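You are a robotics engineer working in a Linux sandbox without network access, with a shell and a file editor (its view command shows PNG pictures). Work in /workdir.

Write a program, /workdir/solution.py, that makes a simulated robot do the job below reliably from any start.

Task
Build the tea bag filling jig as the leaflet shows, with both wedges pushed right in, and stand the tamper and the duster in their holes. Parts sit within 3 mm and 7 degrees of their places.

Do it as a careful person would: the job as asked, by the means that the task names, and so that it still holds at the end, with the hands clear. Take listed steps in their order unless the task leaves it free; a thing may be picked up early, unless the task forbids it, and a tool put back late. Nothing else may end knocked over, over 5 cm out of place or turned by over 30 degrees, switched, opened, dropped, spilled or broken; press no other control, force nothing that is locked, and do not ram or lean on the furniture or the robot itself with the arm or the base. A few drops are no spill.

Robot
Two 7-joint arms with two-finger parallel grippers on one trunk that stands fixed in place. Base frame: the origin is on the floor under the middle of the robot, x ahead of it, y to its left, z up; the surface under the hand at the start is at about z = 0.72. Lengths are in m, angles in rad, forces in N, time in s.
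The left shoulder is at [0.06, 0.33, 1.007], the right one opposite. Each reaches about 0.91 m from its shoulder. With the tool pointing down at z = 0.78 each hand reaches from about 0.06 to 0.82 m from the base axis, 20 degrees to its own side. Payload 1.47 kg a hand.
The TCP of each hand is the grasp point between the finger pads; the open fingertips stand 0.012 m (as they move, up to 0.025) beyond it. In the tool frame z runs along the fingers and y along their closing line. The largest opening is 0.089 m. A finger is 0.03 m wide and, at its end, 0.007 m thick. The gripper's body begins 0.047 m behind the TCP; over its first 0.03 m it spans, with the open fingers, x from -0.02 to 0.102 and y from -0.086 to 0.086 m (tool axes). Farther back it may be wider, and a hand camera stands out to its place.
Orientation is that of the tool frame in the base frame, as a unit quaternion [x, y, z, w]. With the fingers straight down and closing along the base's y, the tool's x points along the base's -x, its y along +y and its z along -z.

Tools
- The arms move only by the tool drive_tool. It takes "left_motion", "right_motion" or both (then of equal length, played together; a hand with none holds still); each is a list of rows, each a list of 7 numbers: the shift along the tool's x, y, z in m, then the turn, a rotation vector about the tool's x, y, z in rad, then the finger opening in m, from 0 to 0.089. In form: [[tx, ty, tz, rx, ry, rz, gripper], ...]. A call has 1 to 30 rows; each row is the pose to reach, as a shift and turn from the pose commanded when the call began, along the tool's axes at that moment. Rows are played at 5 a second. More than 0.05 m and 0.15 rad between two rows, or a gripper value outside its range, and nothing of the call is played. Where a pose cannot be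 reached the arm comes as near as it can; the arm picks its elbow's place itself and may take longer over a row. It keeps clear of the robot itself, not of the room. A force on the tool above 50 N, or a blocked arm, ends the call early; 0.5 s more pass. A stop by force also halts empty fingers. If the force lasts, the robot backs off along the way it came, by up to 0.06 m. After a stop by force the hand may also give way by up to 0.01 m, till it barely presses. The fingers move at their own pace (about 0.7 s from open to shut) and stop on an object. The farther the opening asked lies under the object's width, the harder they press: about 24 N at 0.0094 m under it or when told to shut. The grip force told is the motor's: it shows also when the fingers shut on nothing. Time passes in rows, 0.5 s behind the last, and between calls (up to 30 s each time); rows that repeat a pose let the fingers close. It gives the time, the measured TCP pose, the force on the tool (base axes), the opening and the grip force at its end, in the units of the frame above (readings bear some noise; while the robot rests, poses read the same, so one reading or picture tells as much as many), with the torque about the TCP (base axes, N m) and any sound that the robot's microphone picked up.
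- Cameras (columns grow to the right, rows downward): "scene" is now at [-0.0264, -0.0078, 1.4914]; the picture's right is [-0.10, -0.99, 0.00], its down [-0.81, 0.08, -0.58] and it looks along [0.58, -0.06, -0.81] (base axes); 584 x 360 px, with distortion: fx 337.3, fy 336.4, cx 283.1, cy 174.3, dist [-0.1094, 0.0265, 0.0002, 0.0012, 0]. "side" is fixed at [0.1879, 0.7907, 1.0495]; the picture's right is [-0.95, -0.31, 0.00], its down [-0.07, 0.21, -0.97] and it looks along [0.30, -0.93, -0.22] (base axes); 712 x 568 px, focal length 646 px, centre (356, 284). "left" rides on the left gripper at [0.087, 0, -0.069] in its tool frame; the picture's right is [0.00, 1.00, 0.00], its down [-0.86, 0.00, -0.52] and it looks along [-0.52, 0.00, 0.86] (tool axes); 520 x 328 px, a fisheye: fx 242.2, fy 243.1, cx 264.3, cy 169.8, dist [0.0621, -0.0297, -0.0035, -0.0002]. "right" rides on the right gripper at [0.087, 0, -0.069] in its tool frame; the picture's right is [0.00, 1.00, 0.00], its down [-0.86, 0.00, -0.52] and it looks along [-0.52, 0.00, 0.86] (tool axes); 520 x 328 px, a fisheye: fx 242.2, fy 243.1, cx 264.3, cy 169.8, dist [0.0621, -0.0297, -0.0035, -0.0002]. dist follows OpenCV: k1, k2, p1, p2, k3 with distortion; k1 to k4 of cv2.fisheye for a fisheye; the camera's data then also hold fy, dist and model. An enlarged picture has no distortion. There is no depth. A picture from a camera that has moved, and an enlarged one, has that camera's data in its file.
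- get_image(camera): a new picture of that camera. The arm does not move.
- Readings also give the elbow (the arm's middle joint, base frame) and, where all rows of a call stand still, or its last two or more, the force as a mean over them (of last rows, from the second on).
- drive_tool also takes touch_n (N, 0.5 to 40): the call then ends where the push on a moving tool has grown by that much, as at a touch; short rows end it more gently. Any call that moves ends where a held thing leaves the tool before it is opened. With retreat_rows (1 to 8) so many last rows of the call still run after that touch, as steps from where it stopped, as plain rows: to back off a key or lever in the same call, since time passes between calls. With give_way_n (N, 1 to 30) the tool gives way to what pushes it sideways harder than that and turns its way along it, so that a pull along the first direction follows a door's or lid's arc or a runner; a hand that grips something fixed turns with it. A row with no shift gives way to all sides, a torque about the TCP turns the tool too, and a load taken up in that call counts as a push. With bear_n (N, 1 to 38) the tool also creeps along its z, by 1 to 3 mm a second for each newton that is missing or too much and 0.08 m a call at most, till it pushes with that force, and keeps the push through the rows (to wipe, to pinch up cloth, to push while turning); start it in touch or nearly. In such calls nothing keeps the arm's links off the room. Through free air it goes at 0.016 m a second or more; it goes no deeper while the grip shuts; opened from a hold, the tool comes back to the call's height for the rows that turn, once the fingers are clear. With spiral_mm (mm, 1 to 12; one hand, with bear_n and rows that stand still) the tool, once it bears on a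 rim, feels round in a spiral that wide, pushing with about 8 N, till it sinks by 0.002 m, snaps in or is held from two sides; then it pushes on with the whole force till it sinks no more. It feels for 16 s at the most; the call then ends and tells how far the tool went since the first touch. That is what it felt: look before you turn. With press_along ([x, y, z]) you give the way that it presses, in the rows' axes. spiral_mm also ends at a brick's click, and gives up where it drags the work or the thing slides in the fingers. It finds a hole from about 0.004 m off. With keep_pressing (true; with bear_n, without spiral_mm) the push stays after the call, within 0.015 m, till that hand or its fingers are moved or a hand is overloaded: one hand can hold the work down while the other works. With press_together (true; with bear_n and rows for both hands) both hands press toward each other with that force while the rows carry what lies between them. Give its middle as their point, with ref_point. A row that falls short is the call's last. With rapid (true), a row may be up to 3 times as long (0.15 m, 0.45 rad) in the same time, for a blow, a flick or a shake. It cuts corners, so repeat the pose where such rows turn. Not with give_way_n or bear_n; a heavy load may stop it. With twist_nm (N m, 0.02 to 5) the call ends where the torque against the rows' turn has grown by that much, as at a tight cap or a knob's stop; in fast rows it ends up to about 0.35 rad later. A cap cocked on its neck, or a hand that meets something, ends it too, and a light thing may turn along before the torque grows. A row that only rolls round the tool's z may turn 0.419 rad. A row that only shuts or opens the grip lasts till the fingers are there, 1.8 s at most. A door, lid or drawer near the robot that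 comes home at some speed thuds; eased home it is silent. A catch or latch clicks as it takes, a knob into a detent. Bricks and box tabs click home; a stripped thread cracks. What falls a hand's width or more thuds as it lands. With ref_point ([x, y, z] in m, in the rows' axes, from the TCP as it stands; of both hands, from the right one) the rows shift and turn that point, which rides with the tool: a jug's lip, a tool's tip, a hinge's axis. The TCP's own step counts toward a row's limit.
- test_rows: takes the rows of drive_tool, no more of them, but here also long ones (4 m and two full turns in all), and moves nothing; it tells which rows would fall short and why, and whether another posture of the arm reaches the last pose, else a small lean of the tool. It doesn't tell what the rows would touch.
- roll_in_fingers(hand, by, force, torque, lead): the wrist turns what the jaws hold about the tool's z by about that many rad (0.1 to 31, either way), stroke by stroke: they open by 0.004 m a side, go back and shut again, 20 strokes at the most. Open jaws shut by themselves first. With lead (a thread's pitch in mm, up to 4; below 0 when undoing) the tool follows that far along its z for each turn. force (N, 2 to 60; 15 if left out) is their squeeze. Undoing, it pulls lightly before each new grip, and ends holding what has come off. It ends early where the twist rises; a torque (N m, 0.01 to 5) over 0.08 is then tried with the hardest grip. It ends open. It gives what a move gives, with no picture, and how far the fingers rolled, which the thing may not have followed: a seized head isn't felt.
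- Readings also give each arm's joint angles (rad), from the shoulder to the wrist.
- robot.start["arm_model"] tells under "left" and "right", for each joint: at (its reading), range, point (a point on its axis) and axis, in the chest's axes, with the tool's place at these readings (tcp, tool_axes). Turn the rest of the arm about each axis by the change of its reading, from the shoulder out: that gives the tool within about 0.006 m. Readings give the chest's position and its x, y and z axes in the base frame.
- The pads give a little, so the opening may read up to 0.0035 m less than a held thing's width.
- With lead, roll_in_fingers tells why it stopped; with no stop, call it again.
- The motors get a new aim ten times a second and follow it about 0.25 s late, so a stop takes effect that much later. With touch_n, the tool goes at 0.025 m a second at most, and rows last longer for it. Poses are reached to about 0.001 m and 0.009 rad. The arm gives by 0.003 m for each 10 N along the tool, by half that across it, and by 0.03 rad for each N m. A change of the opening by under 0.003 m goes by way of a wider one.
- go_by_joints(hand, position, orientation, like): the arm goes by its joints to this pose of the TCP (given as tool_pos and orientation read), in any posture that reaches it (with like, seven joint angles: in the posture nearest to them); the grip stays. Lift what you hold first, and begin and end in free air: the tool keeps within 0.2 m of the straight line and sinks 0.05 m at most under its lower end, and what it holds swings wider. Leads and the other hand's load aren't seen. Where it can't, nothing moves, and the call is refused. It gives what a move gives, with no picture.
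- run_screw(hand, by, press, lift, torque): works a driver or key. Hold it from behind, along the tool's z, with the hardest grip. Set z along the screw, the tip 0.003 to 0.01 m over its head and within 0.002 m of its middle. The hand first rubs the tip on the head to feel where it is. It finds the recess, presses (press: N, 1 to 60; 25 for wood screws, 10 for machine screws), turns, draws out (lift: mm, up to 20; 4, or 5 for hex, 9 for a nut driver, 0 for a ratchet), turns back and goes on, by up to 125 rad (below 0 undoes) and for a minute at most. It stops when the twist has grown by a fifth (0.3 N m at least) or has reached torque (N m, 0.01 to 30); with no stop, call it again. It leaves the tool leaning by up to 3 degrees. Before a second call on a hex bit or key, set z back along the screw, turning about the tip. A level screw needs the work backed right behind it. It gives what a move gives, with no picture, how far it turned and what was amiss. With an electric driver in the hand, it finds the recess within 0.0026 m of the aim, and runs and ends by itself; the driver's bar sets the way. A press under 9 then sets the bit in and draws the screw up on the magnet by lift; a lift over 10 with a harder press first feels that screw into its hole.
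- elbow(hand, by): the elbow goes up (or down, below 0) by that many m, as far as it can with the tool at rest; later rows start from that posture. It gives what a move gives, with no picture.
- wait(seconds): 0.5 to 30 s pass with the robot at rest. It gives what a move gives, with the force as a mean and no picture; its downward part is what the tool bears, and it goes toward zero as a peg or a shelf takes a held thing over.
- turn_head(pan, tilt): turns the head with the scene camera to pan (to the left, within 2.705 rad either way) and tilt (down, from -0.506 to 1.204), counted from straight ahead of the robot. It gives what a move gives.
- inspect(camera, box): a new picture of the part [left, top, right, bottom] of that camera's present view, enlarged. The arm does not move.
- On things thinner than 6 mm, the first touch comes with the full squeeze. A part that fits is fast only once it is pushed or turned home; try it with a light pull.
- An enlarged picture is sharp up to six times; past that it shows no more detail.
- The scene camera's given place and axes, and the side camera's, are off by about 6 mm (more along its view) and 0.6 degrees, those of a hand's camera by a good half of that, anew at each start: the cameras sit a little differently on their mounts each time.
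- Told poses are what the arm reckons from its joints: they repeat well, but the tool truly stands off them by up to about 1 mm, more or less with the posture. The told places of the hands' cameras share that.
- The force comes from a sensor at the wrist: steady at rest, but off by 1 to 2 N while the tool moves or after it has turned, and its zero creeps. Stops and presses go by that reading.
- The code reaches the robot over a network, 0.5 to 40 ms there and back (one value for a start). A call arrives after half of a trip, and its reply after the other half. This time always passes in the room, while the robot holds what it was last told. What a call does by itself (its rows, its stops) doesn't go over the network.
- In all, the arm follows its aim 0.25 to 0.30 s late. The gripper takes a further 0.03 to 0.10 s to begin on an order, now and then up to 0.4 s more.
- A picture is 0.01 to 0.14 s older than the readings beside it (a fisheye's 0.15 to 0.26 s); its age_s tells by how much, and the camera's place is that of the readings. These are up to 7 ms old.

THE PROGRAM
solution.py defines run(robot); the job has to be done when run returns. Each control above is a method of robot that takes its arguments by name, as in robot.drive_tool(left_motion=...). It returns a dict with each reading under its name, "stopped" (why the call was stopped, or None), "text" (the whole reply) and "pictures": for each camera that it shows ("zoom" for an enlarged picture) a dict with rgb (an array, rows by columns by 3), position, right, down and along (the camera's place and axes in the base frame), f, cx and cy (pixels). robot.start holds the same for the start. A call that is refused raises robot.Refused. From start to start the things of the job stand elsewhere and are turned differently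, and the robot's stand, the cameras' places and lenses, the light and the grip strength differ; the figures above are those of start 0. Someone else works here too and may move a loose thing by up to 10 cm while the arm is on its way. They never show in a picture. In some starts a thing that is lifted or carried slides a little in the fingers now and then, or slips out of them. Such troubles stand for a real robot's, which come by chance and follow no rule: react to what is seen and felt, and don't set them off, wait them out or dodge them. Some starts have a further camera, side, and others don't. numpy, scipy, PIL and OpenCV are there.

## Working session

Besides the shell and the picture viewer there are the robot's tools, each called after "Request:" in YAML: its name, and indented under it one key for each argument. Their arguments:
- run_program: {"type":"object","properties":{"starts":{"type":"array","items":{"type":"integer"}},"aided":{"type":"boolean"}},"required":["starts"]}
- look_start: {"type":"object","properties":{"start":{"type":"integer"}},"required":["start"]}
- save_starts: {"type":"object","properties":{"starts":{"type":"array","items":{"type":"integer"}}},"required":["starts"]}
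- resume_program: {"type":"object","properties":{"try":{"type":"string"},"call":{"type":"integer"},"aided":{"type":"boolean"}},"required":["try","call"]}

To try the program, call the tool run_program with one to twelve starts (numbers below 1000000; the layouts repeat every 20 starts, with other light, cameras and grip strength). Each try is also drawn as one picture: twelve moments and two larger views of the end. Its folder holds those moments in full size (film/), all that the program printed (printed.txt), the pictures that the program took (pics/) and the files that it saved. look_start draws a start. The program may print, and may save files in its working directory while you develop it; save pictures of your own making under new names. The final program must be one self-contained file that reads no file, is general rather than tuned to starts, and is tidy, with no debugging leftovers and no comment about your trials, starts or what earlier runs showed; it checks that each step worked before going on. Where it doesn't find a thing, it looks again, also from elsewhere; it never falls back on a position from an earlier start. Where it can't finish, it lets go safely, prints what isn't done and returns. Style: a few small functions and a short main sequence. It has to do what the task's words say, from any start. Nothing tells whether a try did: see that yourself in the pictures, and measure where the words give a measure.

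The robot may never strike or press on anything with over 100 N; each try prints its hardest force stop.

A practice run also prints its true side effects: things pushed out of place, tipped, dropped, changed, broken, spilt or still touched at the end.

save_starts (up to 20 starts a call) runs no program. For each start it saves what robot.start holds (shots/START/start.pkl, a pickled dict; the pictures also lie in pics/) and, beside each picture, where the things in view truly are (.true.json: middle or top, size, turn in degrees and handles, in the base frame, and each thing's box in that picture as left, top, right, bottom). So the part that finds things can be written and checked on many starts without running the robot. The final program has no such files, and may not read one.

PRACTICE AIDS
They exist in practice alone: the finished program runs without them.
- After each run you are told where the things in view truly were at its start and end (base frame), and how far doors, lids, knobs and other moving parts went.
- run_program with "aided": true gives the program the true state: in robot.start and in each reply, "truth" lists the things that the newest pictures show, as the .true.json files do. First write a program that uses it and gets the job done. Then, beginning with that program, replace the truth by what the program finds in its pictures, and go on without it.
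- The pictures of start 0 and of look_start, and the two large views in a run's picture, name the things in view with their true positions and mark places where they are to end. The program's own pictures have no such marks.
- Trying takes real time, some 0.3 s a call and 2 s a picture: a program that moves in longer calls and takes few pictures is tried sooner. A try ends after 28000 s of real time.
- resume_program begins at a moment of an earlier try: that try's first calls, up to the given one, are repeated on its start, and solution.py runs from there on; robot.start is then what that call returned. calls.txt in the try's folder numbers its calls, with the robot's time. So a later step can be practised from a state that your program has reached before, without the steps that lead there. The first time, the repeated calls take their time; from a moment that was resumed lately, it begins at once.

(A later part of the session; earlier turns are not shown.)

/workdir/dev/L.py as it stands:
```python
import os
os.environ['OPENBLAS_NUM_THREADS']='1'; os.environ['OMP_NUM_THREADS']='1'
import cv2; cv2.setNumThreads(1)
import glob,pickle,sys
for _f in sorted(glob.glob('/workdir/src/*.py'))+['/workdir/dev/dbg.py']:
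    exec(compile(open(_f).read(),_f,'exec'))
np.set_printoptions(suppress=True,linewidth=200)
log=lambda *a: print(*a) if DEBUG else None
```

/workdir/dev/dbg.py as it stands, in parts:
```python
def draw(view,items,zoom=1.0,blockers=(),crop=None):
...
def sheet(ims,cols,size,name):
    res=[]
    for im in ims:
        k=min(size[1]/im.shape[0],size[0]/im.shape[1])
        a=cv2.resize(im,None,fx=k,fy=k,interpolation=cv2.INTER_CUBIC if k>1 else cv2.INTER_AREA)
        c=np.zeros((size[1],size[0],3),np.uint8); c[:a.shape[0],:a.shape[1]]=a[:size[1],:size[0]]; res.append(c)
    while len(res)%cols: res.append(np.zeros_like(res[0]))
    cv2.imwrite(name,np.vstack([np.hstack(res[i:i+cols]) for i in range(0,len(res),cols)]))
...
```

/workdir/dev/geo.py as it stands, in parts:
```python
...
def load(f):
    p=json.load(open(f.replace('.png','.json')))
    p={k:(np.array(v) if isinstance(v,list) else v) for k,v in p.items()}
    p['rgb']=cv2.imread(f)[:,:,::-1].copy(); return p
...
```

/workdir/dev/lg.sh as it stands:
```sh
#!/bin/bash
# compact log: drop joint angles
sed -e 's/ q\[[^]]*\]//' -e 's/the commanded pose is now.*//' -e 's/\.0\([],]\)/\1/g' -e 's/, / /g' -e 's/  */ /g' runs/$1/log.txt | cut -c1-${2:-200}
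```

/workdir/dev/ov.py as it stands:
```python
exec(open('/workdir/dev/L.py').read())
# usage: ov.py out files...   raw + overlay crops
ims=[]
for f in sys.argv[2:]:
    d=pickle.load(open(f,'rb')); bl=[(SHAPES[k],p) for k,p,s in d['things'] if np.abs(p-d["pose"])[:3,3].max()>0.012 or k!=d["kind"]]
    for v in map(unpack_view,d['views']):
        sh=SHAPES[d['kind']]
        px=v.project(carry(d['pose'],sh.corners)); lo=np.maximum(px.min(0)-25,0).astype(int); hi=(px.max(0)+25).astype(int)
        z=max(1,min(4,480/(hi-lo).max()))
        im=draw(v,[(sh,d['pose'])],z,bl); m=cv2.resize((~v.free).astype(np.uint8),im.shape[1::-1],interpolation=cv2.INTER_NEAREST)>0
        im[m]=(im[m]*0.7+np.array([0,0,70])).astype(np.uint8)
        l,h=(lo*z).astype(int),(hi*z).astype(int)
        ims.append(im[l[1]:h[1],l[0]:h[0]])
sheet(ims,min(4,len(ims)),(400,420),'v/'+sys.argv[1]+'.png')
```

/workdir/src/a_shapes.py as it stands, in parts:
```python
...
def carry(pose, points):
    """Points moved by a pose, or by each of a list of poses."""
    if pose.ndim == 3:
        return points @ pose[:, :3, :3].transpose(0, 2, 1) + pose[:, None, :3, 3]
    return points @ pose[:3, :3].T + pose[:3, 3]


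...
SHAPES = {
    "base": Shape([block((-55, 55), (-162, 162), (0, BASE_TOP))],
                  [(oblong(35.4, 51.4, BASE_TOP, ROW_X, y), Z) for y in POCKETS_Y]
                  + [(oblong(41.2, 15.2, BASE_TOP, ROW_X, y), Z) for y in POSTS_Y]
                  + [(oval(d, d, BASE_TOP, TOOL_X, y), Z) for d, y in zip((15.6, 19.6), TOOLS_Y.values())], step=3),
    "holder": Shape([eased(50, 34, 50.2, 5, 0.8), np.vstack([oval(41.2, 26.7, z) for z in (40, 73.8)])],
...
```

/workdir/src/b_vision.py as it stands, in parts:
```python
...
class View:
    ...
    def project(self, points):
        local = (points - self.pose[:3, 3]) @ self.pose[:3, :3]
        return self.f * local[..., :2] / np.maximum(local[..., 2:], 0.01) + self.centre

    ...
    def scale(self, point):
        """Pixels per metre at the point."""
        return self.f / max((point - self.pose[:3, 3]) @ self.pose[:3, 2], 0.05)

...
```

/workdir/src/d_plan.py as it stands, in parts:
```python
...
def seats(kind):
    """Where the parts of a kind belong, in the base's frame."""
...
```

View /workdir/v/d.png

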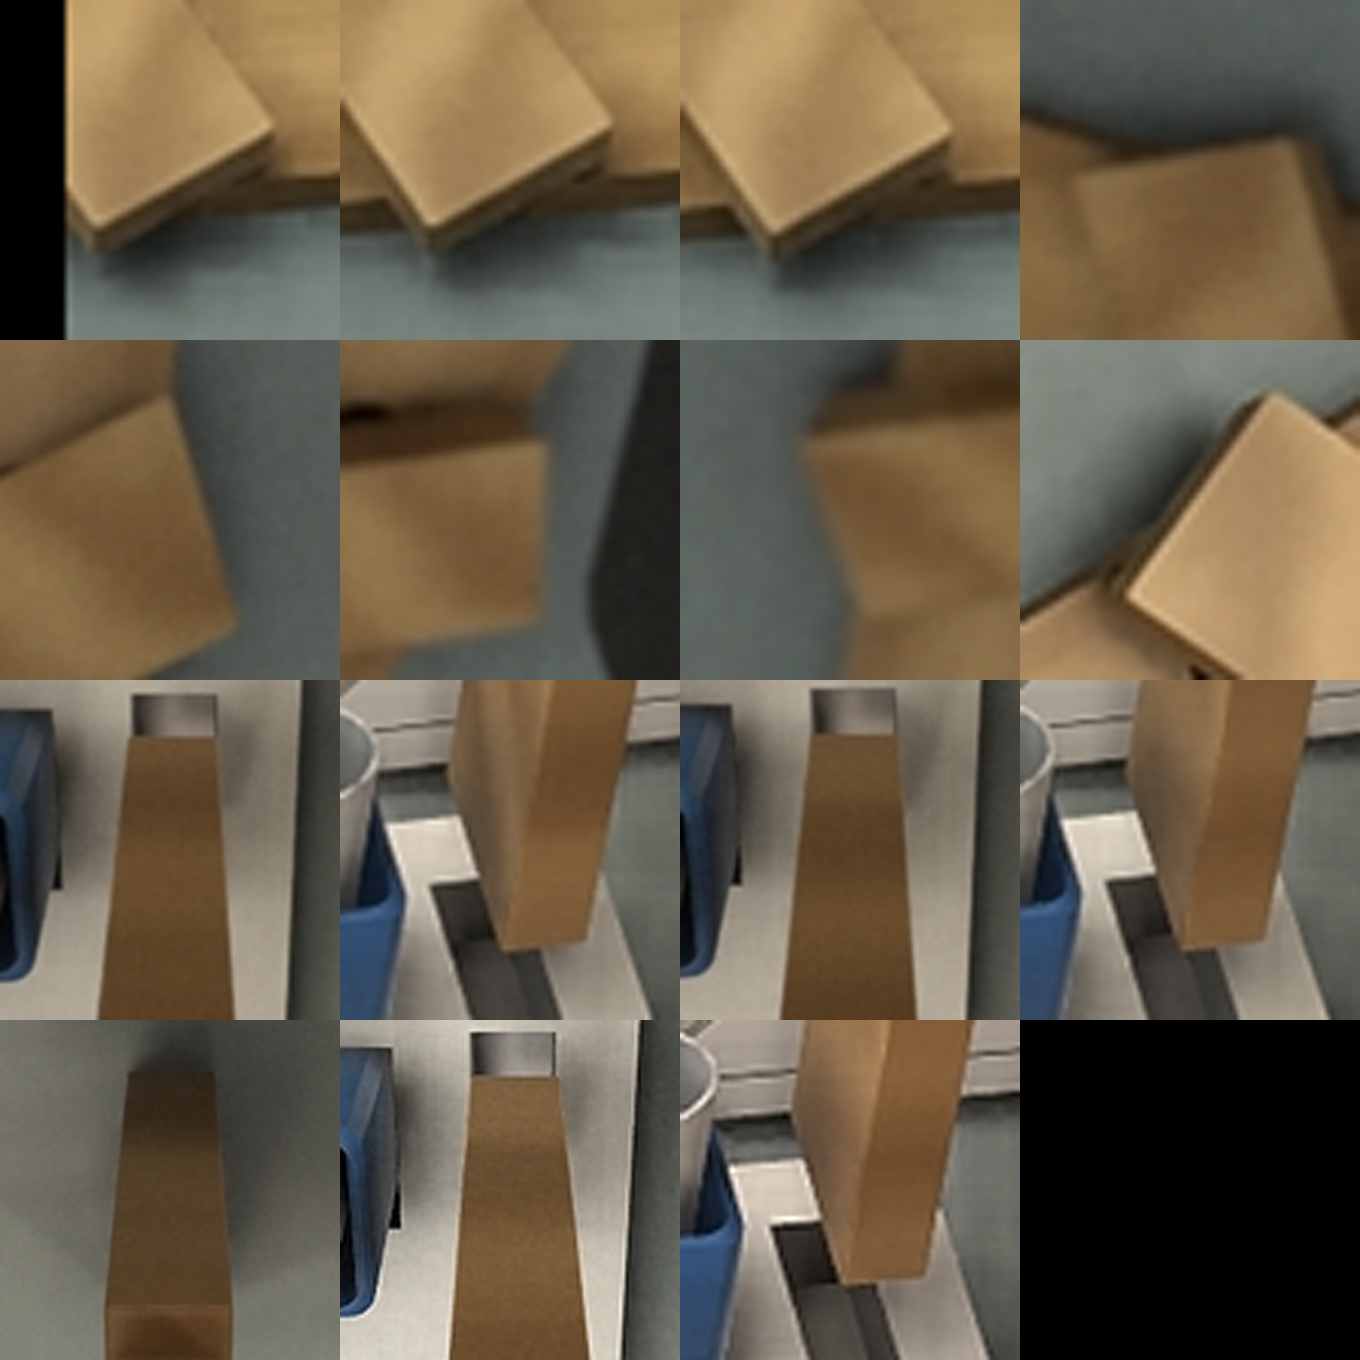

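```bash
cd /workdir; cat dev/tu_holder.py; ls runs/017_start5/ | grep '^k' | tr '\n' ' '; python dev/ov.py a $(ls runs/017_start5/k*_funnel* | sed -n '1,5p')  $(ls runs/017_start5/k*_tamper* | sed -n '1,2p') $(ls runs/017_start5/k*_duster* | sed -n '1,2p')
```

```text
exec(open('/workdir/dev/L.py').read())
def build(H,t,r,ri,e,a,b,h,w,a0,b0):
    return Shape([eased(50,34,H,r,e), np.vstack([oval(a0,b0,40),oval(a,b,h)])],
       [(oval(a-2*w,b-2*w,h),Z),(oblong(50-2*t,34-2*t,H,radius=ri),Z)])
cases=[]
for f in sorted(glob.glob('runs/012_start3/k00[1-5]*.pkl')):
    d=pickle.load(open(f,'rb'))
    bl=[(SHAPES[k],p) for k,p,s in d['things'] if np.abs(p-d['pose'])[:3,3].max()>0.01]
    sp=(0.005,0.005,0.0005,0.005,0.005,0.05) if 'pick' in f else (0.002,)*3+(0.03,)*3
    cases.append([d['pose'],[unpack_view(v) for v in d['views']],sp,bl])
p=tune(build,dict(H=50,t=3.2,r=5,ri=2.5,e=1.2,a=41.2,b=26.8,h=74,w=0.9,a0=41.2,b0=26.8),cases,step=0.5,rounds=3)
sh=build(**p); ims=[]
for c in cases:
    m=fit(sh,c[0],c[1],c[2],c[3]); print(round(m.quality,2))
    for v in c[1]: ims.append(draw(v,[(sh,m.pose)],2,c[3],crop=30))
sheet(ims,4,(400,420),'v/a.png')
k001_pick_holder.pkl k002_held_holder.pkl k003_held_holder.pkl k004_held_holder.pkl k005_seated_holder.pkl k006_pick_holder.pkl k007_held_holder.pkl k008_held_holder.pkl k009_held_holder.pkl k010_seated_holder.pkl k011_pick_holder.pkl k012_held_holder.pkl k013_held_holder.pkl k014_held_holder.pkl k015_seated_holder.pkl k016_pick_holder.pkl k017_held_holder.pkl k018_held_holder.pkl k019_held_holder.pkl k020_seated_holder.pkl k021_pick_upright.pkl k022_held_upright.pkl k023_held_upright.pkl k024_held_upright.pkl k025_seated_upright.pkl k026_pick_upright.pkl k027_held_upright.pkl k028_held_upright.pkl k029_held_upright.pkl k030_seated_upright.pkl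 k031_pick_bar.pkl k032_held_bar.pkl k033_held_bar.pkl k034_held_bar.pkl k035_held_bar.pkl k036_held_bar.pkl k037_held_bar.pkl k038_held_bar.pkl k039_held_bar.pkl k040_held_bar.pkl k041_held_bar.pkl k042_held_bar.pkl k043_seated_bar.pkl k044_pick_wedge.pkl k045_held_wedge.pkl k046_held_wedge.pkl k047_held_wedge.pkl k048_seated_wedge.pkl k049_seated_wedge.pkl k050_pick_wedge.pkl k051_pick_wedge.pkl k052_pick_wedge.pkl k053_held_wedge.pkl k054_pick_wedge.pkl k055_held_wedge.pkl k056_held_wedge.pkl k057_held_wedge.pkl k058_held_wedge.pkl k059_held_wedge.pkl k060_held_wedge.pkl k061_held_wedge.pkl k062_held_wedge.pkl k063_held_wedge.pkl k064_held_wedge.pkl k065_held_wedge.pkl k066_seated_wedge.pkl k067_seated_wedge.pkl k068_pick_funnel.pkl k069_held_funnel.pkl k070_held_funnel.pkl k071_held_funnel.pkl k072_seated_funnel.pkl k073_pick_funnel.pkl k074_held_funnel.pkl k075_held_funnel.pkl k076_held_funnel.pkl k077_seated_funnel.pkl k078_pick_funnel.pkl k079_held_funnel.pkl k080_held_funnel.pkl k081_held_funnel.pkl k082_seated_funnel.pkl k083_pick_funnel.pkl k084_pick_funnel.pkl k085_held_funnel.pkl k086_held_funnel.pkl k087_held_funnel.pkl k088_seated_funnel.pkl k089_pick_tamper.pkl k090_held_tamper.pkl k091_held_tamper.pkl k092_held_tamper.pkl k093_seated_tamper.pkl k094_pick_duster.pkl k095_held_duster.pkl k096_held_duster.pkl k097_held_duster.pkl k098_seated_duster.pkl 
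```

View /workdir/v/a.png

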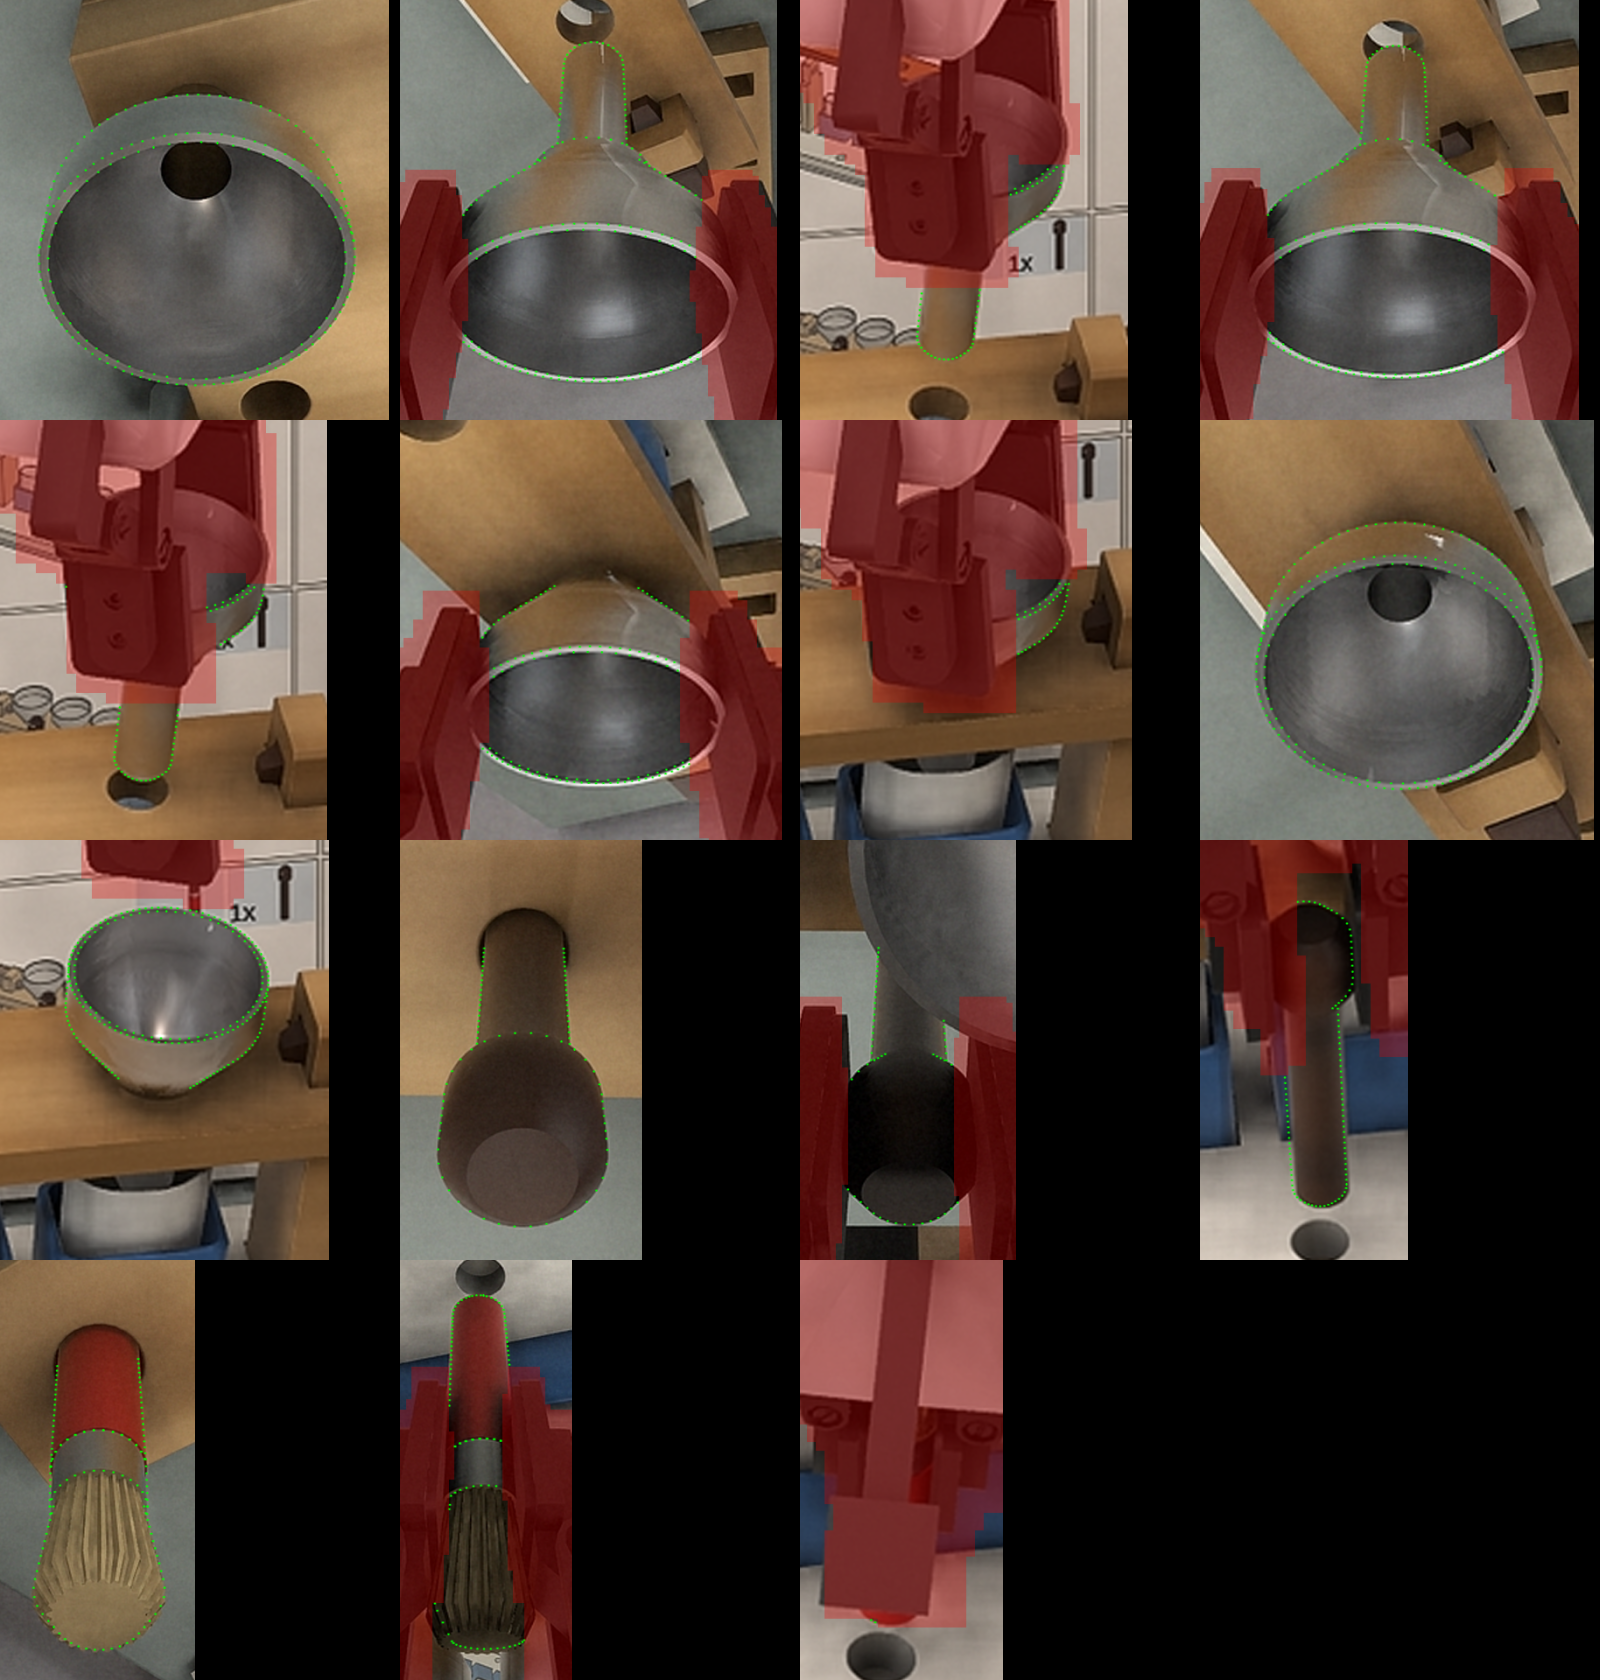

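```bash
cd /workdir; dev/lg.sh 017_start5 150 | sed -n '/PLAN bar/,/PLAN wedge/p' | sed 's/stopped in row.*/STOP/' | cut -c1-140; echo; dev/lg.sh 017_start5 150 | grep -n 'MAKE WAY\|PLAN wedge\|PINCH'; grep -c CAUGHT runs/017_start*/log.txt; grep -h CAUGHT runs/017_start*/log.txt | tr '\n' ' '
```

```text
PLAN bar [ 20. 0. 103.] [ 0. 0. 90.] ('right' np.float64(2.78))
 #198 312s r drive [0 0 0 0 0 0 63] -> [662.5 24.6 924.3] F[-0.1 0.1 -0.3] g62.9 
 #199 314s r go_by -> [536.9 -138.6 893.4] F[-0.8 -1.8 0.9] g62.9 
 #200 316s r drive [0.2 0 80 0 -0 0 63] -> [537 -138.2 813.3] F[-0.9 -1.7 0.4] g62.9 
pick bar right moved [-0.9 -1.2 0.3] [-0. -0.07 0.1 ] 1.0 0.77
 #203 321s r drive [1 -1.2 70.3 0.4 -6.3 -0.9 63] {'touch_n': 5} -> [538 -139.4 742.1] F[-0.2 -0.1 0.1] g62.9 
 #204 322s r drive [0 0 0 0 0 0 42] -> [538 -139.2 742.6] F[-0.5 0 0.4] g54.1 
 #205 324s r drive [-1.2 -0.1 -140 -0 -0 -0 42] -> [537.6 -139.6 882.3] F[-0.1 0.1 -1.8] g54.1 
 #206 325s r go_by -> [660.8 -114.9 900.5] F[0 0.1 -1.2] g54.1 
 reg [-0. 0. 0.] [0. 0. 0.] 0.0 0.0
 reg [-0.5 0.2 0.7] [ 0.02 -0.01 -0.01] 0.91 0.73
 held [-0.9 -1.2 1. ] [ 0.28 0.32 -0.07] 0.75 0.88
 vs seat [ 1.3 -1.7 54.1] [-0.36 0.08 0.33]
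 #210 330s r drive [1.3 1.6 13.1 -6.3 -1.4 5.8 42] {'touch_n': 6} -> [658.5 -117.2 887.4] F[-0.2 -0.2 -1.3] g54.1 
 reg [-1.5 0. 0.5] [-0.04 0.04 -0.11] 1.0 0.08
 reg [-0.3 0.2 0.6] [-0.01 -0.02 -0.03] 0.92 0.7
 held [-0.5 0.2 0.3] [-0.06 -0.22 0.01] 0.72 0.89
 vs seat [-0.4 -1.1 40.6] [ 0.06 -0.1 -0.04]
 #214 334s r drive [-0.4 1.1 5.6 1 1.8 -0.7 42] {'touch_n': 6} -> [657.6 -115.6 881.9] F[0 -0.1 -1.3] g54.1 
 #215 336s r drive [0.9 -0.1 37.7 1 1.8 -0.7 42] {'touch_n': 6} -> [657.7 -116.6 862.6] F[0.5 0.8 0.5] g54.1 STOP
 reg [-0. 0. 0.1] [-0.02 0.01 -0.06] 0.5 0.08
 reg [-0. 0.1 0.3] [ 0.03 -0.03 0.01] 0.88 0.69
 held [-0.5 -0.1 -1.3] [ 0.88 5.96 -0.23] 0.78 0.85
 vs seat [-2.1 0.6 17.2] [-1.08 6.2 -0.02]
 CAUGHT bar 17.2
 #219 341s r drive [0.1 -0 -21.8 -0 -0 -0 42] {'touch_n': 12} -> [657.2 -116.8 883.8] F[0 0.2 -1.7] g54.1 
 reg [-0. 0. 0.] [0. 0. 0.] 0.0 0.0
 reg [-0.2 0.1 0.3] [ 0.04 -0.02 -0. ] 0.91 0.68
 held [-0.8 0.4 -0.2] [ 1.41 -0.01 -0.02] 0.69 0.88
 vs seat [-1.6 1.1 38.4] [-2.08 6.31 -0.11]
 #223 345s r drive [1.1 -2 3.5 -37.1 -109.8 -1.9 42] {'touch_n': 6} -> [659 -117.5 880.8] F[-0.2 0.1 -1.7] g54.1 
 #224 347s r drive [4.3 -1.5 38.5 -0.9 1.8 7.6 42] {'touch_n': 6} -> [659.4 -117.8 862.6] F[-0.1 0.2 0.6] g54.1 STOP
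 reg [0.6 0.1 0.3] [ 0.02 0. -0.02] 1.0 0.03
 reg [-0.1 0.1 0.4] [-0.01 -0.03 -0.02] 0.88 0.69
 held [-1.6 -0.4 -0.4] [-1.01 6.1 0.21] 0.82 0.83
 vs seat [-1.1 0. 17.7] [0.57 6.09 0. ]
 CAUGHT bar 17.7
 #228 352s r drive [-2.2 0.8 -21.1 -0 0 0 42] {'touch_n': 12} -> [659 -118.2 883] F[-0.2 0 -2.5] g54.1 
 reg [-0. 0. 0.] [0. 0. 0.] 0.0 0.0
 reg [-0.2 0. 0.3] [ 0.02 -0.03 -0.01] 0.92 0.68
 held [-0.7 0.1 1.1] [-0.98 -0.07 0.2 ] 0.76 0.87
 vs seat [-0.6 0.5 37.7] [ 2.06 6.16 -0.01]
 #232 356s r drive [2.4 0.3 2.9 34.8 -107.6 -7.8 42] {'touch_n': 6} -> [659.3 -120.4 880.5] F[0.1 0.1 -1.5] g54.1 
 #233 358s r drive [7.8 0.5 37.5 -1.4 0.3 -1.4 42] {'touch_n': 6} -> [658.8 -119.8 861.7] F[-0.2 0 0.6] g54.1 STOP
 reg [0.7 0.1 0.3] [ 0.01 0.01 -0.03] 1.0 0.03
 reg [-0.1 0.1 0.5] [-0.02 -0.03 -0.02] 0.87 0.69
 held [-1.5 -0.6 -0.7] [-0.09 6.34 -0.17] 0.87 0.8
 vs seat [-1.1 0.1 17. ] [0.18 6.19 0.11]
 CAUGHT bar 17.0
 #237 363s r drive [-4.7 0 -21.5 0 0 0 42] {'touch_n': 12} -> [658.7 -119.8 883.9] F[0.1 -0.1 -1.4] g54.1 
 reg [-0. 0. 0.] [0. 0. 0.] 0.0 0.0
 reg [-0.1 -0. 0.3] [ 0.04 -0.03 0.01] 0.92 0.68
 held [-0.4 -0.4 1.8] [ 0.7 -0.19 -0.2 ] 0.73 0.84
 vs seat [ 0.1 -1. 37.5] [-0.56 5.98 0.17]
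 #241 367s r drive [3.2 0.8 2.5 -9.2 -104.3 4.8 42] {'touch_n': 6} -> [658.4 -122.8 880.7] F[0 -0.3 -1.8] g54.1 
 #242 369s r drive [11.5 0 36.4 -7.1 1.4 -1.1 42] {'touch_n': 6} -> [657.7 -122.3 861.3] F[0.7 0.7 0.3] g54.1 STOP
 reg [-0.2 0.1 0.6] [ 0.03 -0. 0.01] 1.0 0.03
 reg [-0.1 0.2 0.4] [-0.01 -0.03 -0.02] 0.88 0.69
 held [-2.1 0.7 -1.4] [ 0.05 5.91 -0.29] 0.74 0.76
 vs seat [-0.6 1.2 16.6] [-0.04 5.62 0.09]
 CAUGHT bar 16.6
 #246 374s r drive [-7.1 0.5 -21.3 0 0 -0 42] {'touch_n': 12} -> [657 -122 884.2] F[-0.1 0.4 -1.5] g54.1 
 reg [-0. 0. 0.] [0. 0. 0.] 0.0 0.0
 reg [-0.2 0.1 0.3] [ 0.03 -0.03 -0.01] 0.91 0.68
 held [-0.3 0.6 -0.4] [ 0.36 0.06 -0.14] 0.73 0.8
 vs seat [-0.5 2. 39.7] [-0.28 6.06 0.55]
 #250 378s r drive [3.5 -2.2 4.6 -3.2 -105.9 8.8 42] {'touch_n': 6} -> [658.8 -123.3 877.9] F[-0.3 0 -1.5] g54.1 
 #251 380s r drive [16.1 -1.4 34.4 -0.9 0.9 -0.8 42] {'touch_n': 6} -> [660.2 -124.4 844.2] F[0.1 0.4 3.9] g54.1 
 reg [2.5 0.1 0.4] [ 0.01 0.01 -0.09] 0.98 0.05
 reg [-0.2 0.1 0.6] [ 0.03 -0.03 0. ] 0.9 0.68
 held [ 0.1 -1.5 -0.5] [-1.23 -0.1 1.03] 0.96 0.71
 vs seat [-0.9 0.3 1.3] [ 0.96 -0.3 -0.19]
 #255 386s r drive [0 0 0 0 0 0 60] -> [660.1 -124.4 844.2] F[0 0 -0.1] g59.5 
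 #256 388s r drive [-33 2.2 -72.8 0 0 0 60] -> [659.7 -124.8 919.7] F[0 0.1 -0.4] g59.5 
 reg [1.2 0.2 0.1] [0.1 0. 0.19] 0.93 0.2
 reg [-0.1 0.1 0.4] [ 0.03 -0.03 0. ] 0.91 0.71
 seated [-0.3 0.4 0.8] [ 0.11 -0.08 -0.09] 0.97 0.91
PLAN wedge [ 20. -145.5 115. ] [ 0. 0. -90.] ('right' np.float64(3.89))

324:PLAN wedge [ 20. -145.5 115. ] [ 0. 0. -90.] ('right' np.float64(3.89))
354:PINCH right 12.2
366:PLAN wedge [ 20. 145.5 115. ] [ 0. 0. 90.] ('left' np.float64(2.52))
455:PLAN wedge [ 20. 145.5 115. ] [-0. -0. 90.] ('left' np.float64(2.85))
520:PLAN wedge [ 20. 145.5 115. ] [-0. 0. 90.] None
521:MAKE WAY wedge left 3.04 [-1.265e+02 1.767e+02 -1.000e-01] [3.00e-02 4.00e-02 9.97e+01] [-1.600e+02 1.603e+02 1.000e-01] [1.000e-02 5.000e-02 8.988e+0
534:PLAN wedge [ 20. 145.5 115. ] [-0. 0. 90.] ('left' np.float64(3.0))
611:PINCH left 12.2
runs/017_start1/log.txt:0
runs/017_start3/log.txt:5
runs/017_start5/log.txt:8
runs/017_start6/log.txt:0
  CAUGHT upright 15.7   CAUGHT upright 14.0   CAUGHT upright 3.5   CAUGHT upright 14.5   CAUGHT upright 4.0   CAUGHT bar 17.2   CAUGHT bar 17.7   CAUGHT bar 17.0   CAUGHT bar 16.6   CAUGHT wedge 15.2   CAUGHT wedge 20.7   CAUGHT wedge 22.6   CAUGHT wedge 20.7 
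```

```bash
cd /workdir; cat > dev/t19.py <<'E'
exec(open('/workdir/dev/L.py').read())
ims=[]
for f in sys.argv[1:]:
    d=pickle.load(open(f,'rb')); vs=list(map(unpack_view,d['views'])); v=vs[1]
    ups=[(SHAPES['upright'],d['jig']@s,(255,0,255)) for s in seats('upright')]
    bar=(SHAPES['bar'],d['pose'])
    z=5; im=draw(v,[bar]+ups,z,[bar]+[u[:2] for u in ups])
    for y in (0.14,-0.14):
        p=carry(d['jig'],np.array([0.02,y,0.135])); c=(v.project(p)*z).astype(int); R=int(0.04*v.scale(p)*z)
        ims.append(cv2.copyMakeBorder(im,R,R,R,R,cv2.BORDER_CONSTANT)[c[1]:c[1]+2*R,c[0]:c[0]+2*R])
    print(v.size,v.scale(p)/1000)
sheet(ims,4,(400,400),'v/a.png')
E
python dev/t19.py runs/017_start5/k03[3-6]*.pkl runs/017_start5/k04[12]*.pkl
```

```text
[584 359] 1.232222326968919
[584 359] 1.2315273832475289
[584 359] 1.230138958957266
[584 359] 1.231860438958876
[584 359] 1.2302098880027226
[584 359] 1.2319000765926174
```

View /workdir/v/a.png

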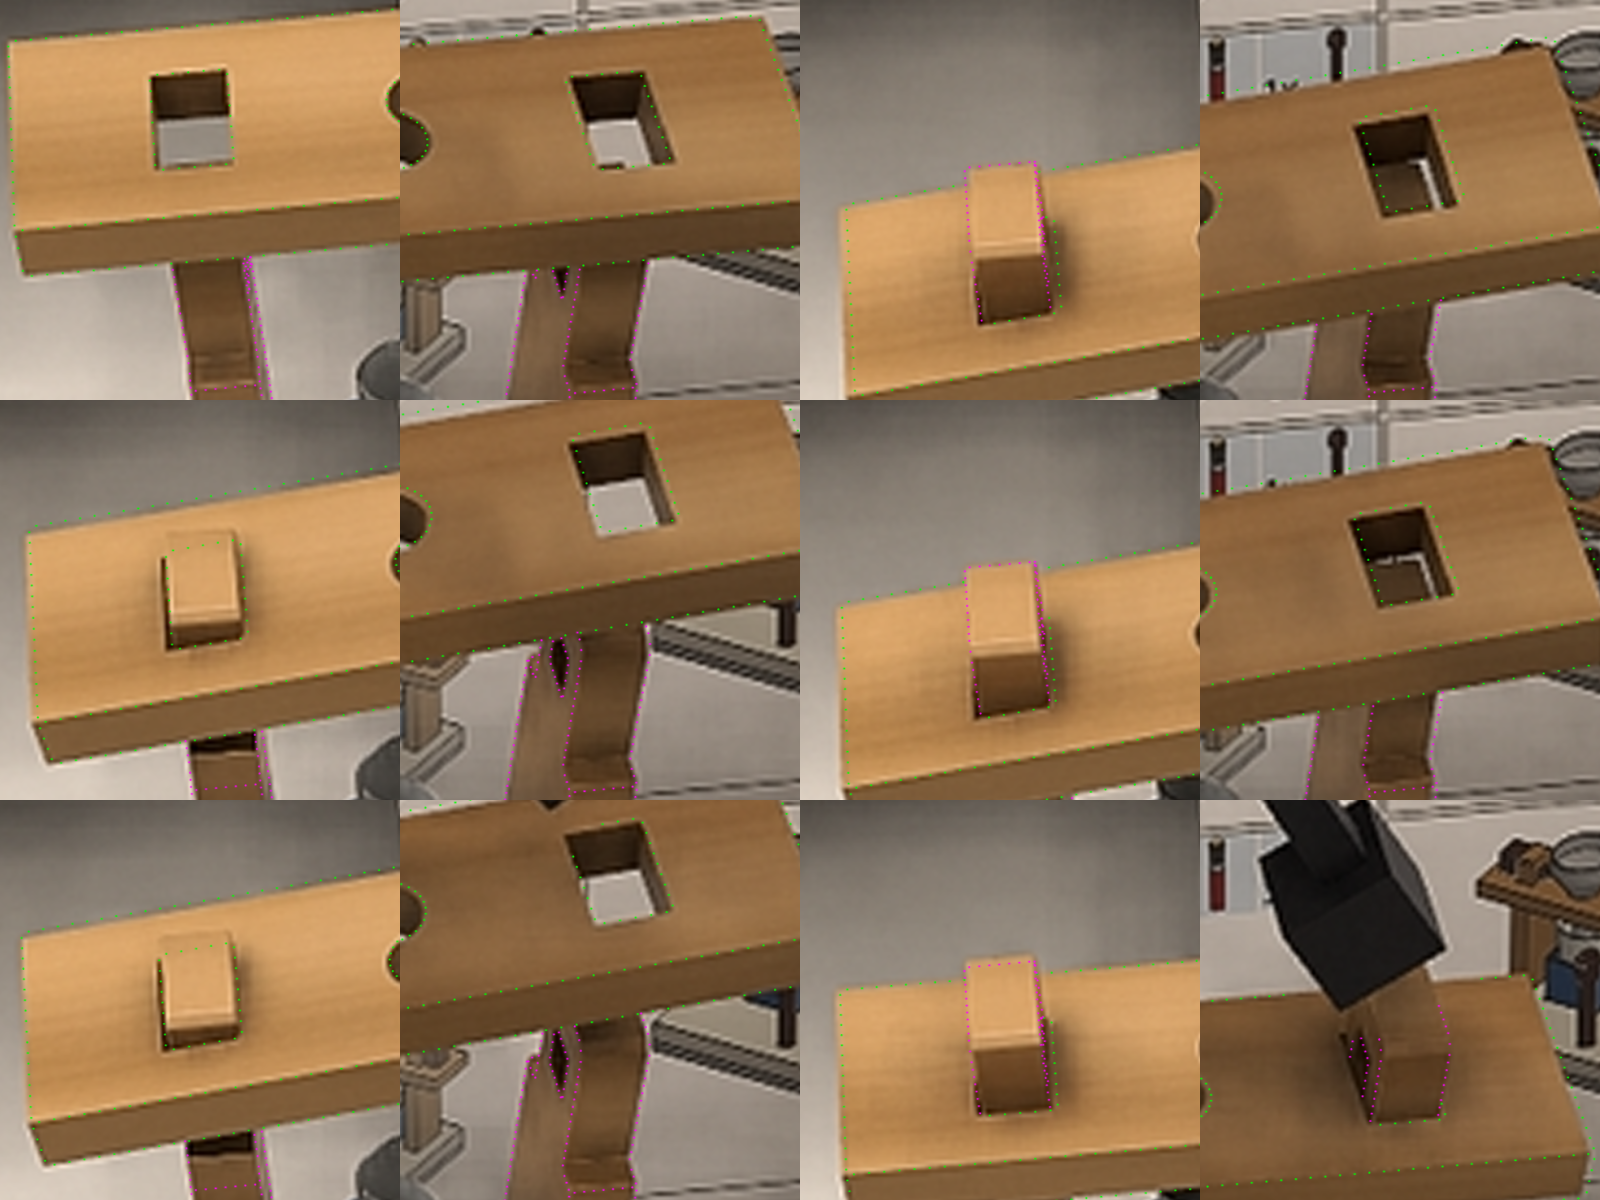

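```bash
cd /workdir; python - <<'E'
exec(open('/workdir/dev/L.py').read())
ims=[]
for f in sorted(glob.glob('runs/017_start[56]/k*seated_upright.pkl'))+sorted(glob.glob('runs/017_start[56]/k*held_wedge.pkl'))[:1]+sorted(glob.glob('runs/017_start[36]/k*seated_wedge.pkl'))[:3]:
    d=pickle.load(open(f,'rb'))
    for v in list(map(unpack_view,d['views']))[:2 if 'upright' in f and 'start5' in f else 1]:
        p=carry(d['pose'],np.array([0,0,0.118]) if 'upright' in f else np.array([-0.005-0.024*('held' in f),0,0.0-0.02*('held' in f)])); c=v.project(p).astype(int); R=int(0.024*v.scale(p))
        im=cv2.copyMakeBorder(v.rgb.astype(np.uint8)[:,:,::-1],R,R,R,R,cv2.BORDER_CONSTANT); ims.append(im[c[1]:c[1]+2*R,c[0]:c[0]+2*R])
sheet(ims,4,(380,380),'v/a.png')
E
```

```text
(no output)
```

View /workdir/v/a.png

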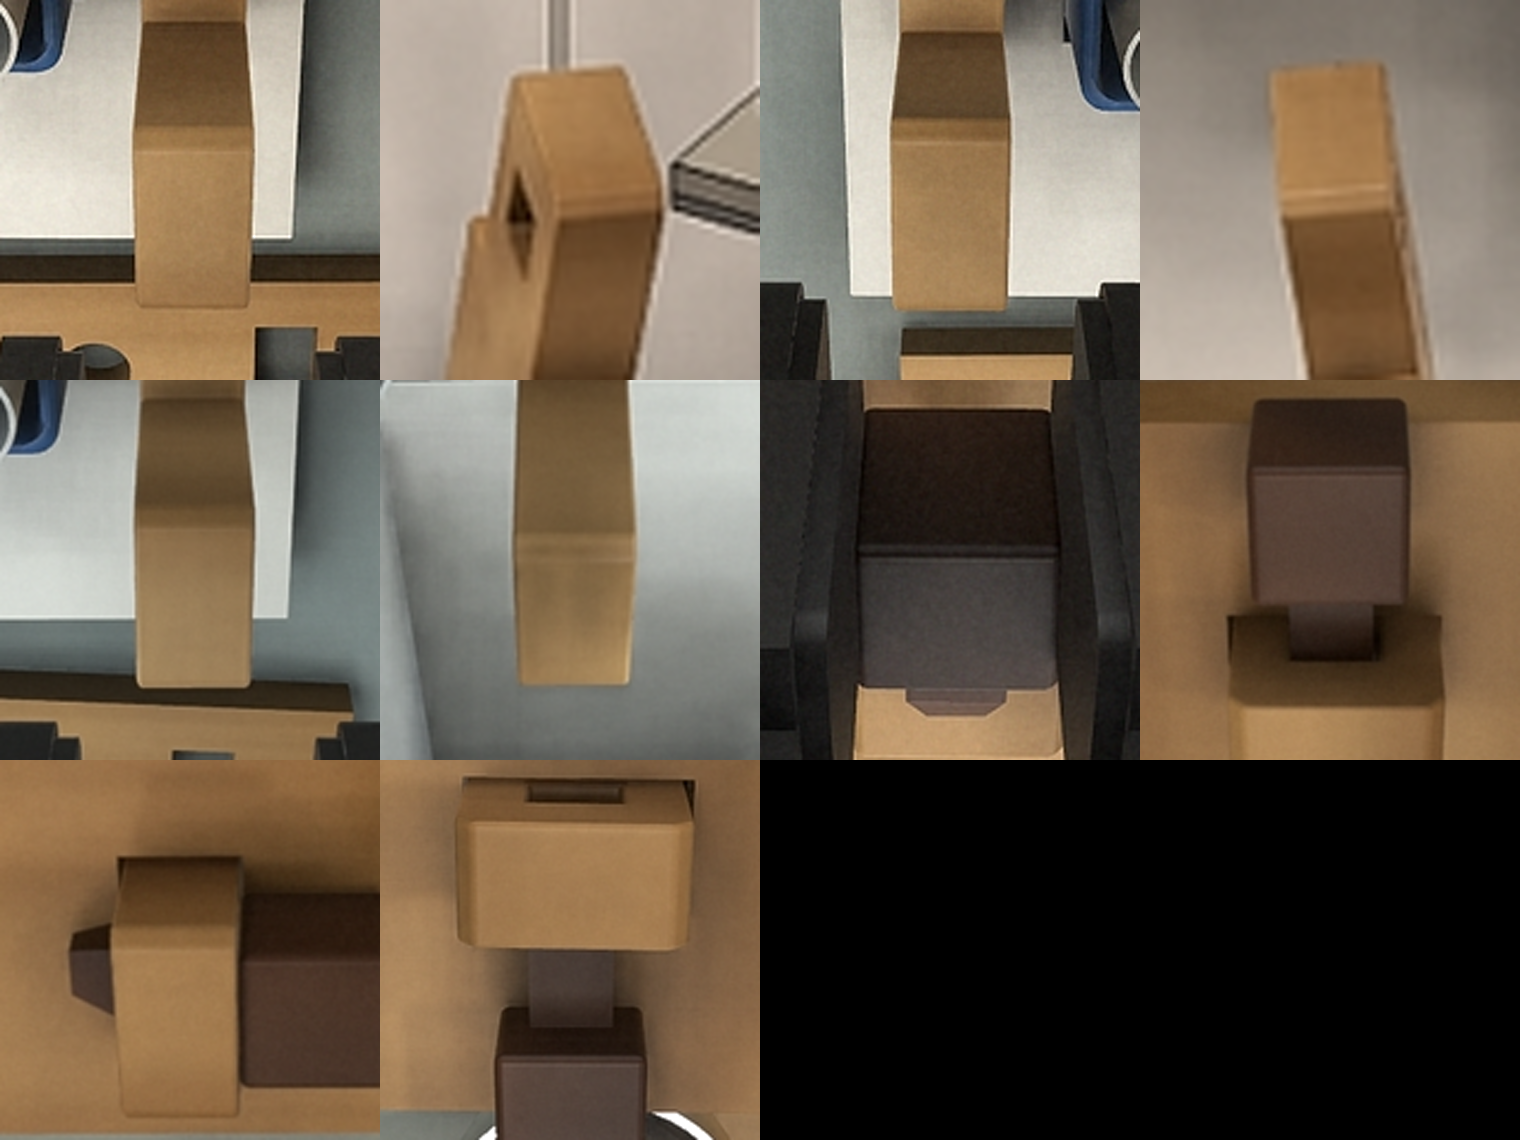

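```bash
cd /workdir; dev/lg.sh 017_start5 150 | sed -n '534,625p' | sed 's/stopped in row.*/STOP/' | cut -c1-140 | head -64; grep -h -A14 'PLAN upright' runs/017_start5/log.txt | grep -c seated; grep -h seated runs/017_start5/log.txt | sed -n 5,6p; python dev/ov.py a runs/017_start5/k05[5-9]*.pkl runs/017_start5/k060*.pkl
```

```text
PLAN wedge [ 20. 145.5 115. ] [-0. 0. 90.] ('left' np.float64(3.0))
 #393 642s l drive [0 0 0 0 0 0 34] -> [477.9 66.1 826.1] F[-0.2 -0.1 0] g34.1 
 #394 644s l go_by -> [479.1 71.9 820.3] F[-0.2 -0.1 0] g34.1 
pick wedge left moved [ 0.8 0.6 -0.1] [ 0. -0. 0.22] 0.8 0.84
 #397 648s l drive [24.8 -0.6 65.9 1.9 -3.3 -5.7 34] {'touch_n': 5} -> [478.3 73 750.1] F[-0.1 -0.1 0.1] g34.1 
 #398 650s l drive [0 0 0 0 0 0 6] -> [478.3 73.1 750.1] F[0.1 -0.2 -0.1] g17.9 
 #399 651s l drive [-13.6 -0.2 -37.6 -0 -0 -0 6] -> [477.7 73 789.3] F[0.2 0.2 0] g17.9 
 #400 653s l go_by -> [659.8 81.9 965.3] F[0.1 0 -0.1] g17.9 
 #401 654s l drive [27.3 -0.1 75.2 -0 -0 -0 6] -> [660 82.1 884.6] F[-0.1 0 -0.2] g17.9 
 reg [0. 0.5 2.2] [ 0.16 0.01 -0.26] 0.84 0.42
 reg [0.7 0.7 0.5] [ 0.01 -0.01 -0.16] 0.96 0.41
 held [-1. -0.2 -0.8] [-0.11 0.93 0.24] 0.85 0.39
 vs seat [23.9 -0.2 18.8] [-0.27 -0.87 0.22]
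 #405 658s l drive [4.9 -0 11.8 5.8 -15.2 1.9 6] {'touch_n': 3} -> [659.6 82.2 871.8] F[-0.2 -0.1 0] g17.9 
 reg [-0. -0.3 2. ] [ 0.11 0.14 -0.29] 0.69 0.41
 reg [0.7 0.7 0.5] [ 0.01 -0.01 -0.16] 0.95 0.41
 held [0.2 0.9 0.1] [-0.3 -1.64 0.1 ] 0.82 0.37
 vs seat [23.6 -0.6 7.7] [-0.51 1.71 -0.35]
 #409 661s l drive [1.8 -0.6 6.1 6.1 29.9 -8.9 6] {'touch_n': 3} -> [659.5 81.7 866.3] F[-0.1 -0.4 1.5] g17.9 
 #410 662s l drive [-15.5 -0.5 6 -0.2 1.1 3.8 6] {'touch_n': 3} -> [658.5 72.7 866.2] F[0.1 0.4 1.2] g17.9 STOP
 reg [-0.1 -0.7 1.5] [-0.06 0.05 -0.19] 0.72 0.39
 reg [ 0.4 -0.3 0.6] [ 0.1 -0.01 0. ] 0.93 0.4
 held [ 0.2 0.2 -0.1] [ 0.02 -0.38 -0.07] 0.89 0.35
 vs seat [15.2 0. 1.6] [0.22 0.28 0.17]
 CAUGHT wedge 15.2
 #414 666s l drive [12.1 0 -4.2 0 -0 0 6] {'touch_n': 6} -> [658.3 84.1 866.7] F[0.5 -1.5 2.5] g17.9 
 reg [-0.5 2.7 0.9] [-0.1 -0.06 -0.21] 0.58 0.39
 reg [0.6 6.7 0.7] [ 0.02 -0.03 -0.03] 0.83 0.41
 held [ 0.3 -0.2 -0.1] [0.03 0.57 0.09] 0.87 0.32
 vs seat [23.9 0.3 2.6] [ 0.41 -0.25 0.07]
 #418 670s l drive [1 0.1 2 -6.2 -4.4 3.6 6] {'touch_n': 3} -> [658.1 84.4 866.5] F[-0.1 -0.3 2] g17.9 STOP
 #419 671s l drive [-15.2 0.3 7.5 -0.9 1.5 1.2 6] {'touch_n': 3} -> [659 76.9 866.2] F[0.4 -0.2 1.9] g17.9 STOP
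 reg [-0.1 -0.5 2. ] [ 0.08 0.01 -0.17] 0.7 0.38
 reg [0.6 0.5 0.3] [ 0.02 -0.02 -0.1 ] 0.97 0.4
 held [-0.2 0.3 -1.4] [-0.01 1.64 -0. ] 0.84 0.32
 vs seat [20.7 -0.7 1.3] [ 0.19 -1.7 0.05]
 CAUGHT wedge 20.7
 #423 674s l drive [6.9 0 -2.4 -0 0 0 6] {'touch_n': 6} -> [659.4 83 866.6] F[0.2 -1.5 3.8] g17.9 
 reg [-0.4 2.5 0.7] [-0.15 -0.01 -0.2 ] 0.61 0.39
 reg [0.8 6.7 0.8] [ 0.04 -0.03 -0.06] 0.83 0.41
 held [ 0.4 -0.1 0.3] [ 0.03 -0.38 0.01] 0.84 0.29
 vs seat [24. -0.8 3.1] [ 0.3 -1.47 0.06]
 #427 678s l drive [1.7 -0.9 2.8 -4.4 -25.7 2.9 6] {'touch_n': 3} -> [659 83.9 866.3] F[0.1 -0.8 2.1] g17.9 STOP
 #428 679s l drive [-15.1 -0.7 8.5 0.9 -19.9 0.5 6] {'touch_n': 3} -> [659.2 77.9 865.6] F[-0.6 0.4 2.3] g17.9 STOP
 reg [-0.6 -0.5 2. ] [ 0.09 -0.05 -0.2 ] 0.71 0.39
 reg [0.6 0.3 0.3] [ 0.01 -0.08 -0.08] 0.97 0.4
 held [-0.1 -0. -1. ] [0.04 1.36 0.05] 0.83 0.27
 vs seat [22.6 -0.7 1.4] [-0.03 -1.68 0.06]
 CAUGHT wedge 22.6
 #432 683s l drive [5.1 -0 -1.9 0 -0 -0 6] {'touch_n': 6} -> [658.9 82.4 865.7] F[-0.1 -0.8 4.4] g17.9 
 reg [-0.1 2.1 1.2] [-0.08 -0. -0.22] 0.62 0.39
 reg [0.6 5. 0.7] [ 0.05 -0.06 -0.05] 0.83 0.41
 held [-0. 0.2 1.2] [ 0.07 -1.71 -0.05] 0.87 0.36
 vs seat [23.2 -0.4 2.2] [ 0.05 -0.07 -0.06]
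 #436 686s l drive [1.4 -0.6 1.3 -1.1 -1.2 -0.7 6] {'touch_n': 3} -> [658.8 82.7 865.5] F[0 -0.8 5.9] g17.9 
 #437 688s l drive [-14.7 -0.4 7.1 0.2 2.9 -1 6] {'touch_n': 3} -> [659 77.6 865.7] F[0 0.3 1.2] g17.9 STOP
 reg [ 0. -0.9 1.5] [-0.02 0.06 -0.24] 0.73 0.39
 reg [ 0.8 -0.2 0.4] [ 0.11 -0.02 -0.02] 0.94 0.4
 held [-0.3 0.1 0.1] [-0.05 0.1 0.01] 0.85 0.36
 vs seat [20.7 -0.5 1.7] [ 0.01 -0.19 -0.05]
 CAUGHT wedge 20.7
 #441 691s l drive [6.8 -0 -2.5 0 -0 -0 6] {'touch_n': 6} -> [659.4 84.4 865.4] F[-0.2 -0.4 0.8] g17.9 
 reg [-0.2 -0.7 1.8] [ 0.09 -0.04 -0.19] 0.68 0.39
 reg [0.8 0.3 0.3] [ 0.05 -0.02 -0.1 ] 0.96 0.41
0
  seated [-0.3 -0.6 -1.1] [-0.13 -0.01 -0.11] 0.88 0.8
  seated [ 0.3 -0.5 -1.8] [-0.05 -0.46  0.15] 0.92 0.8
```

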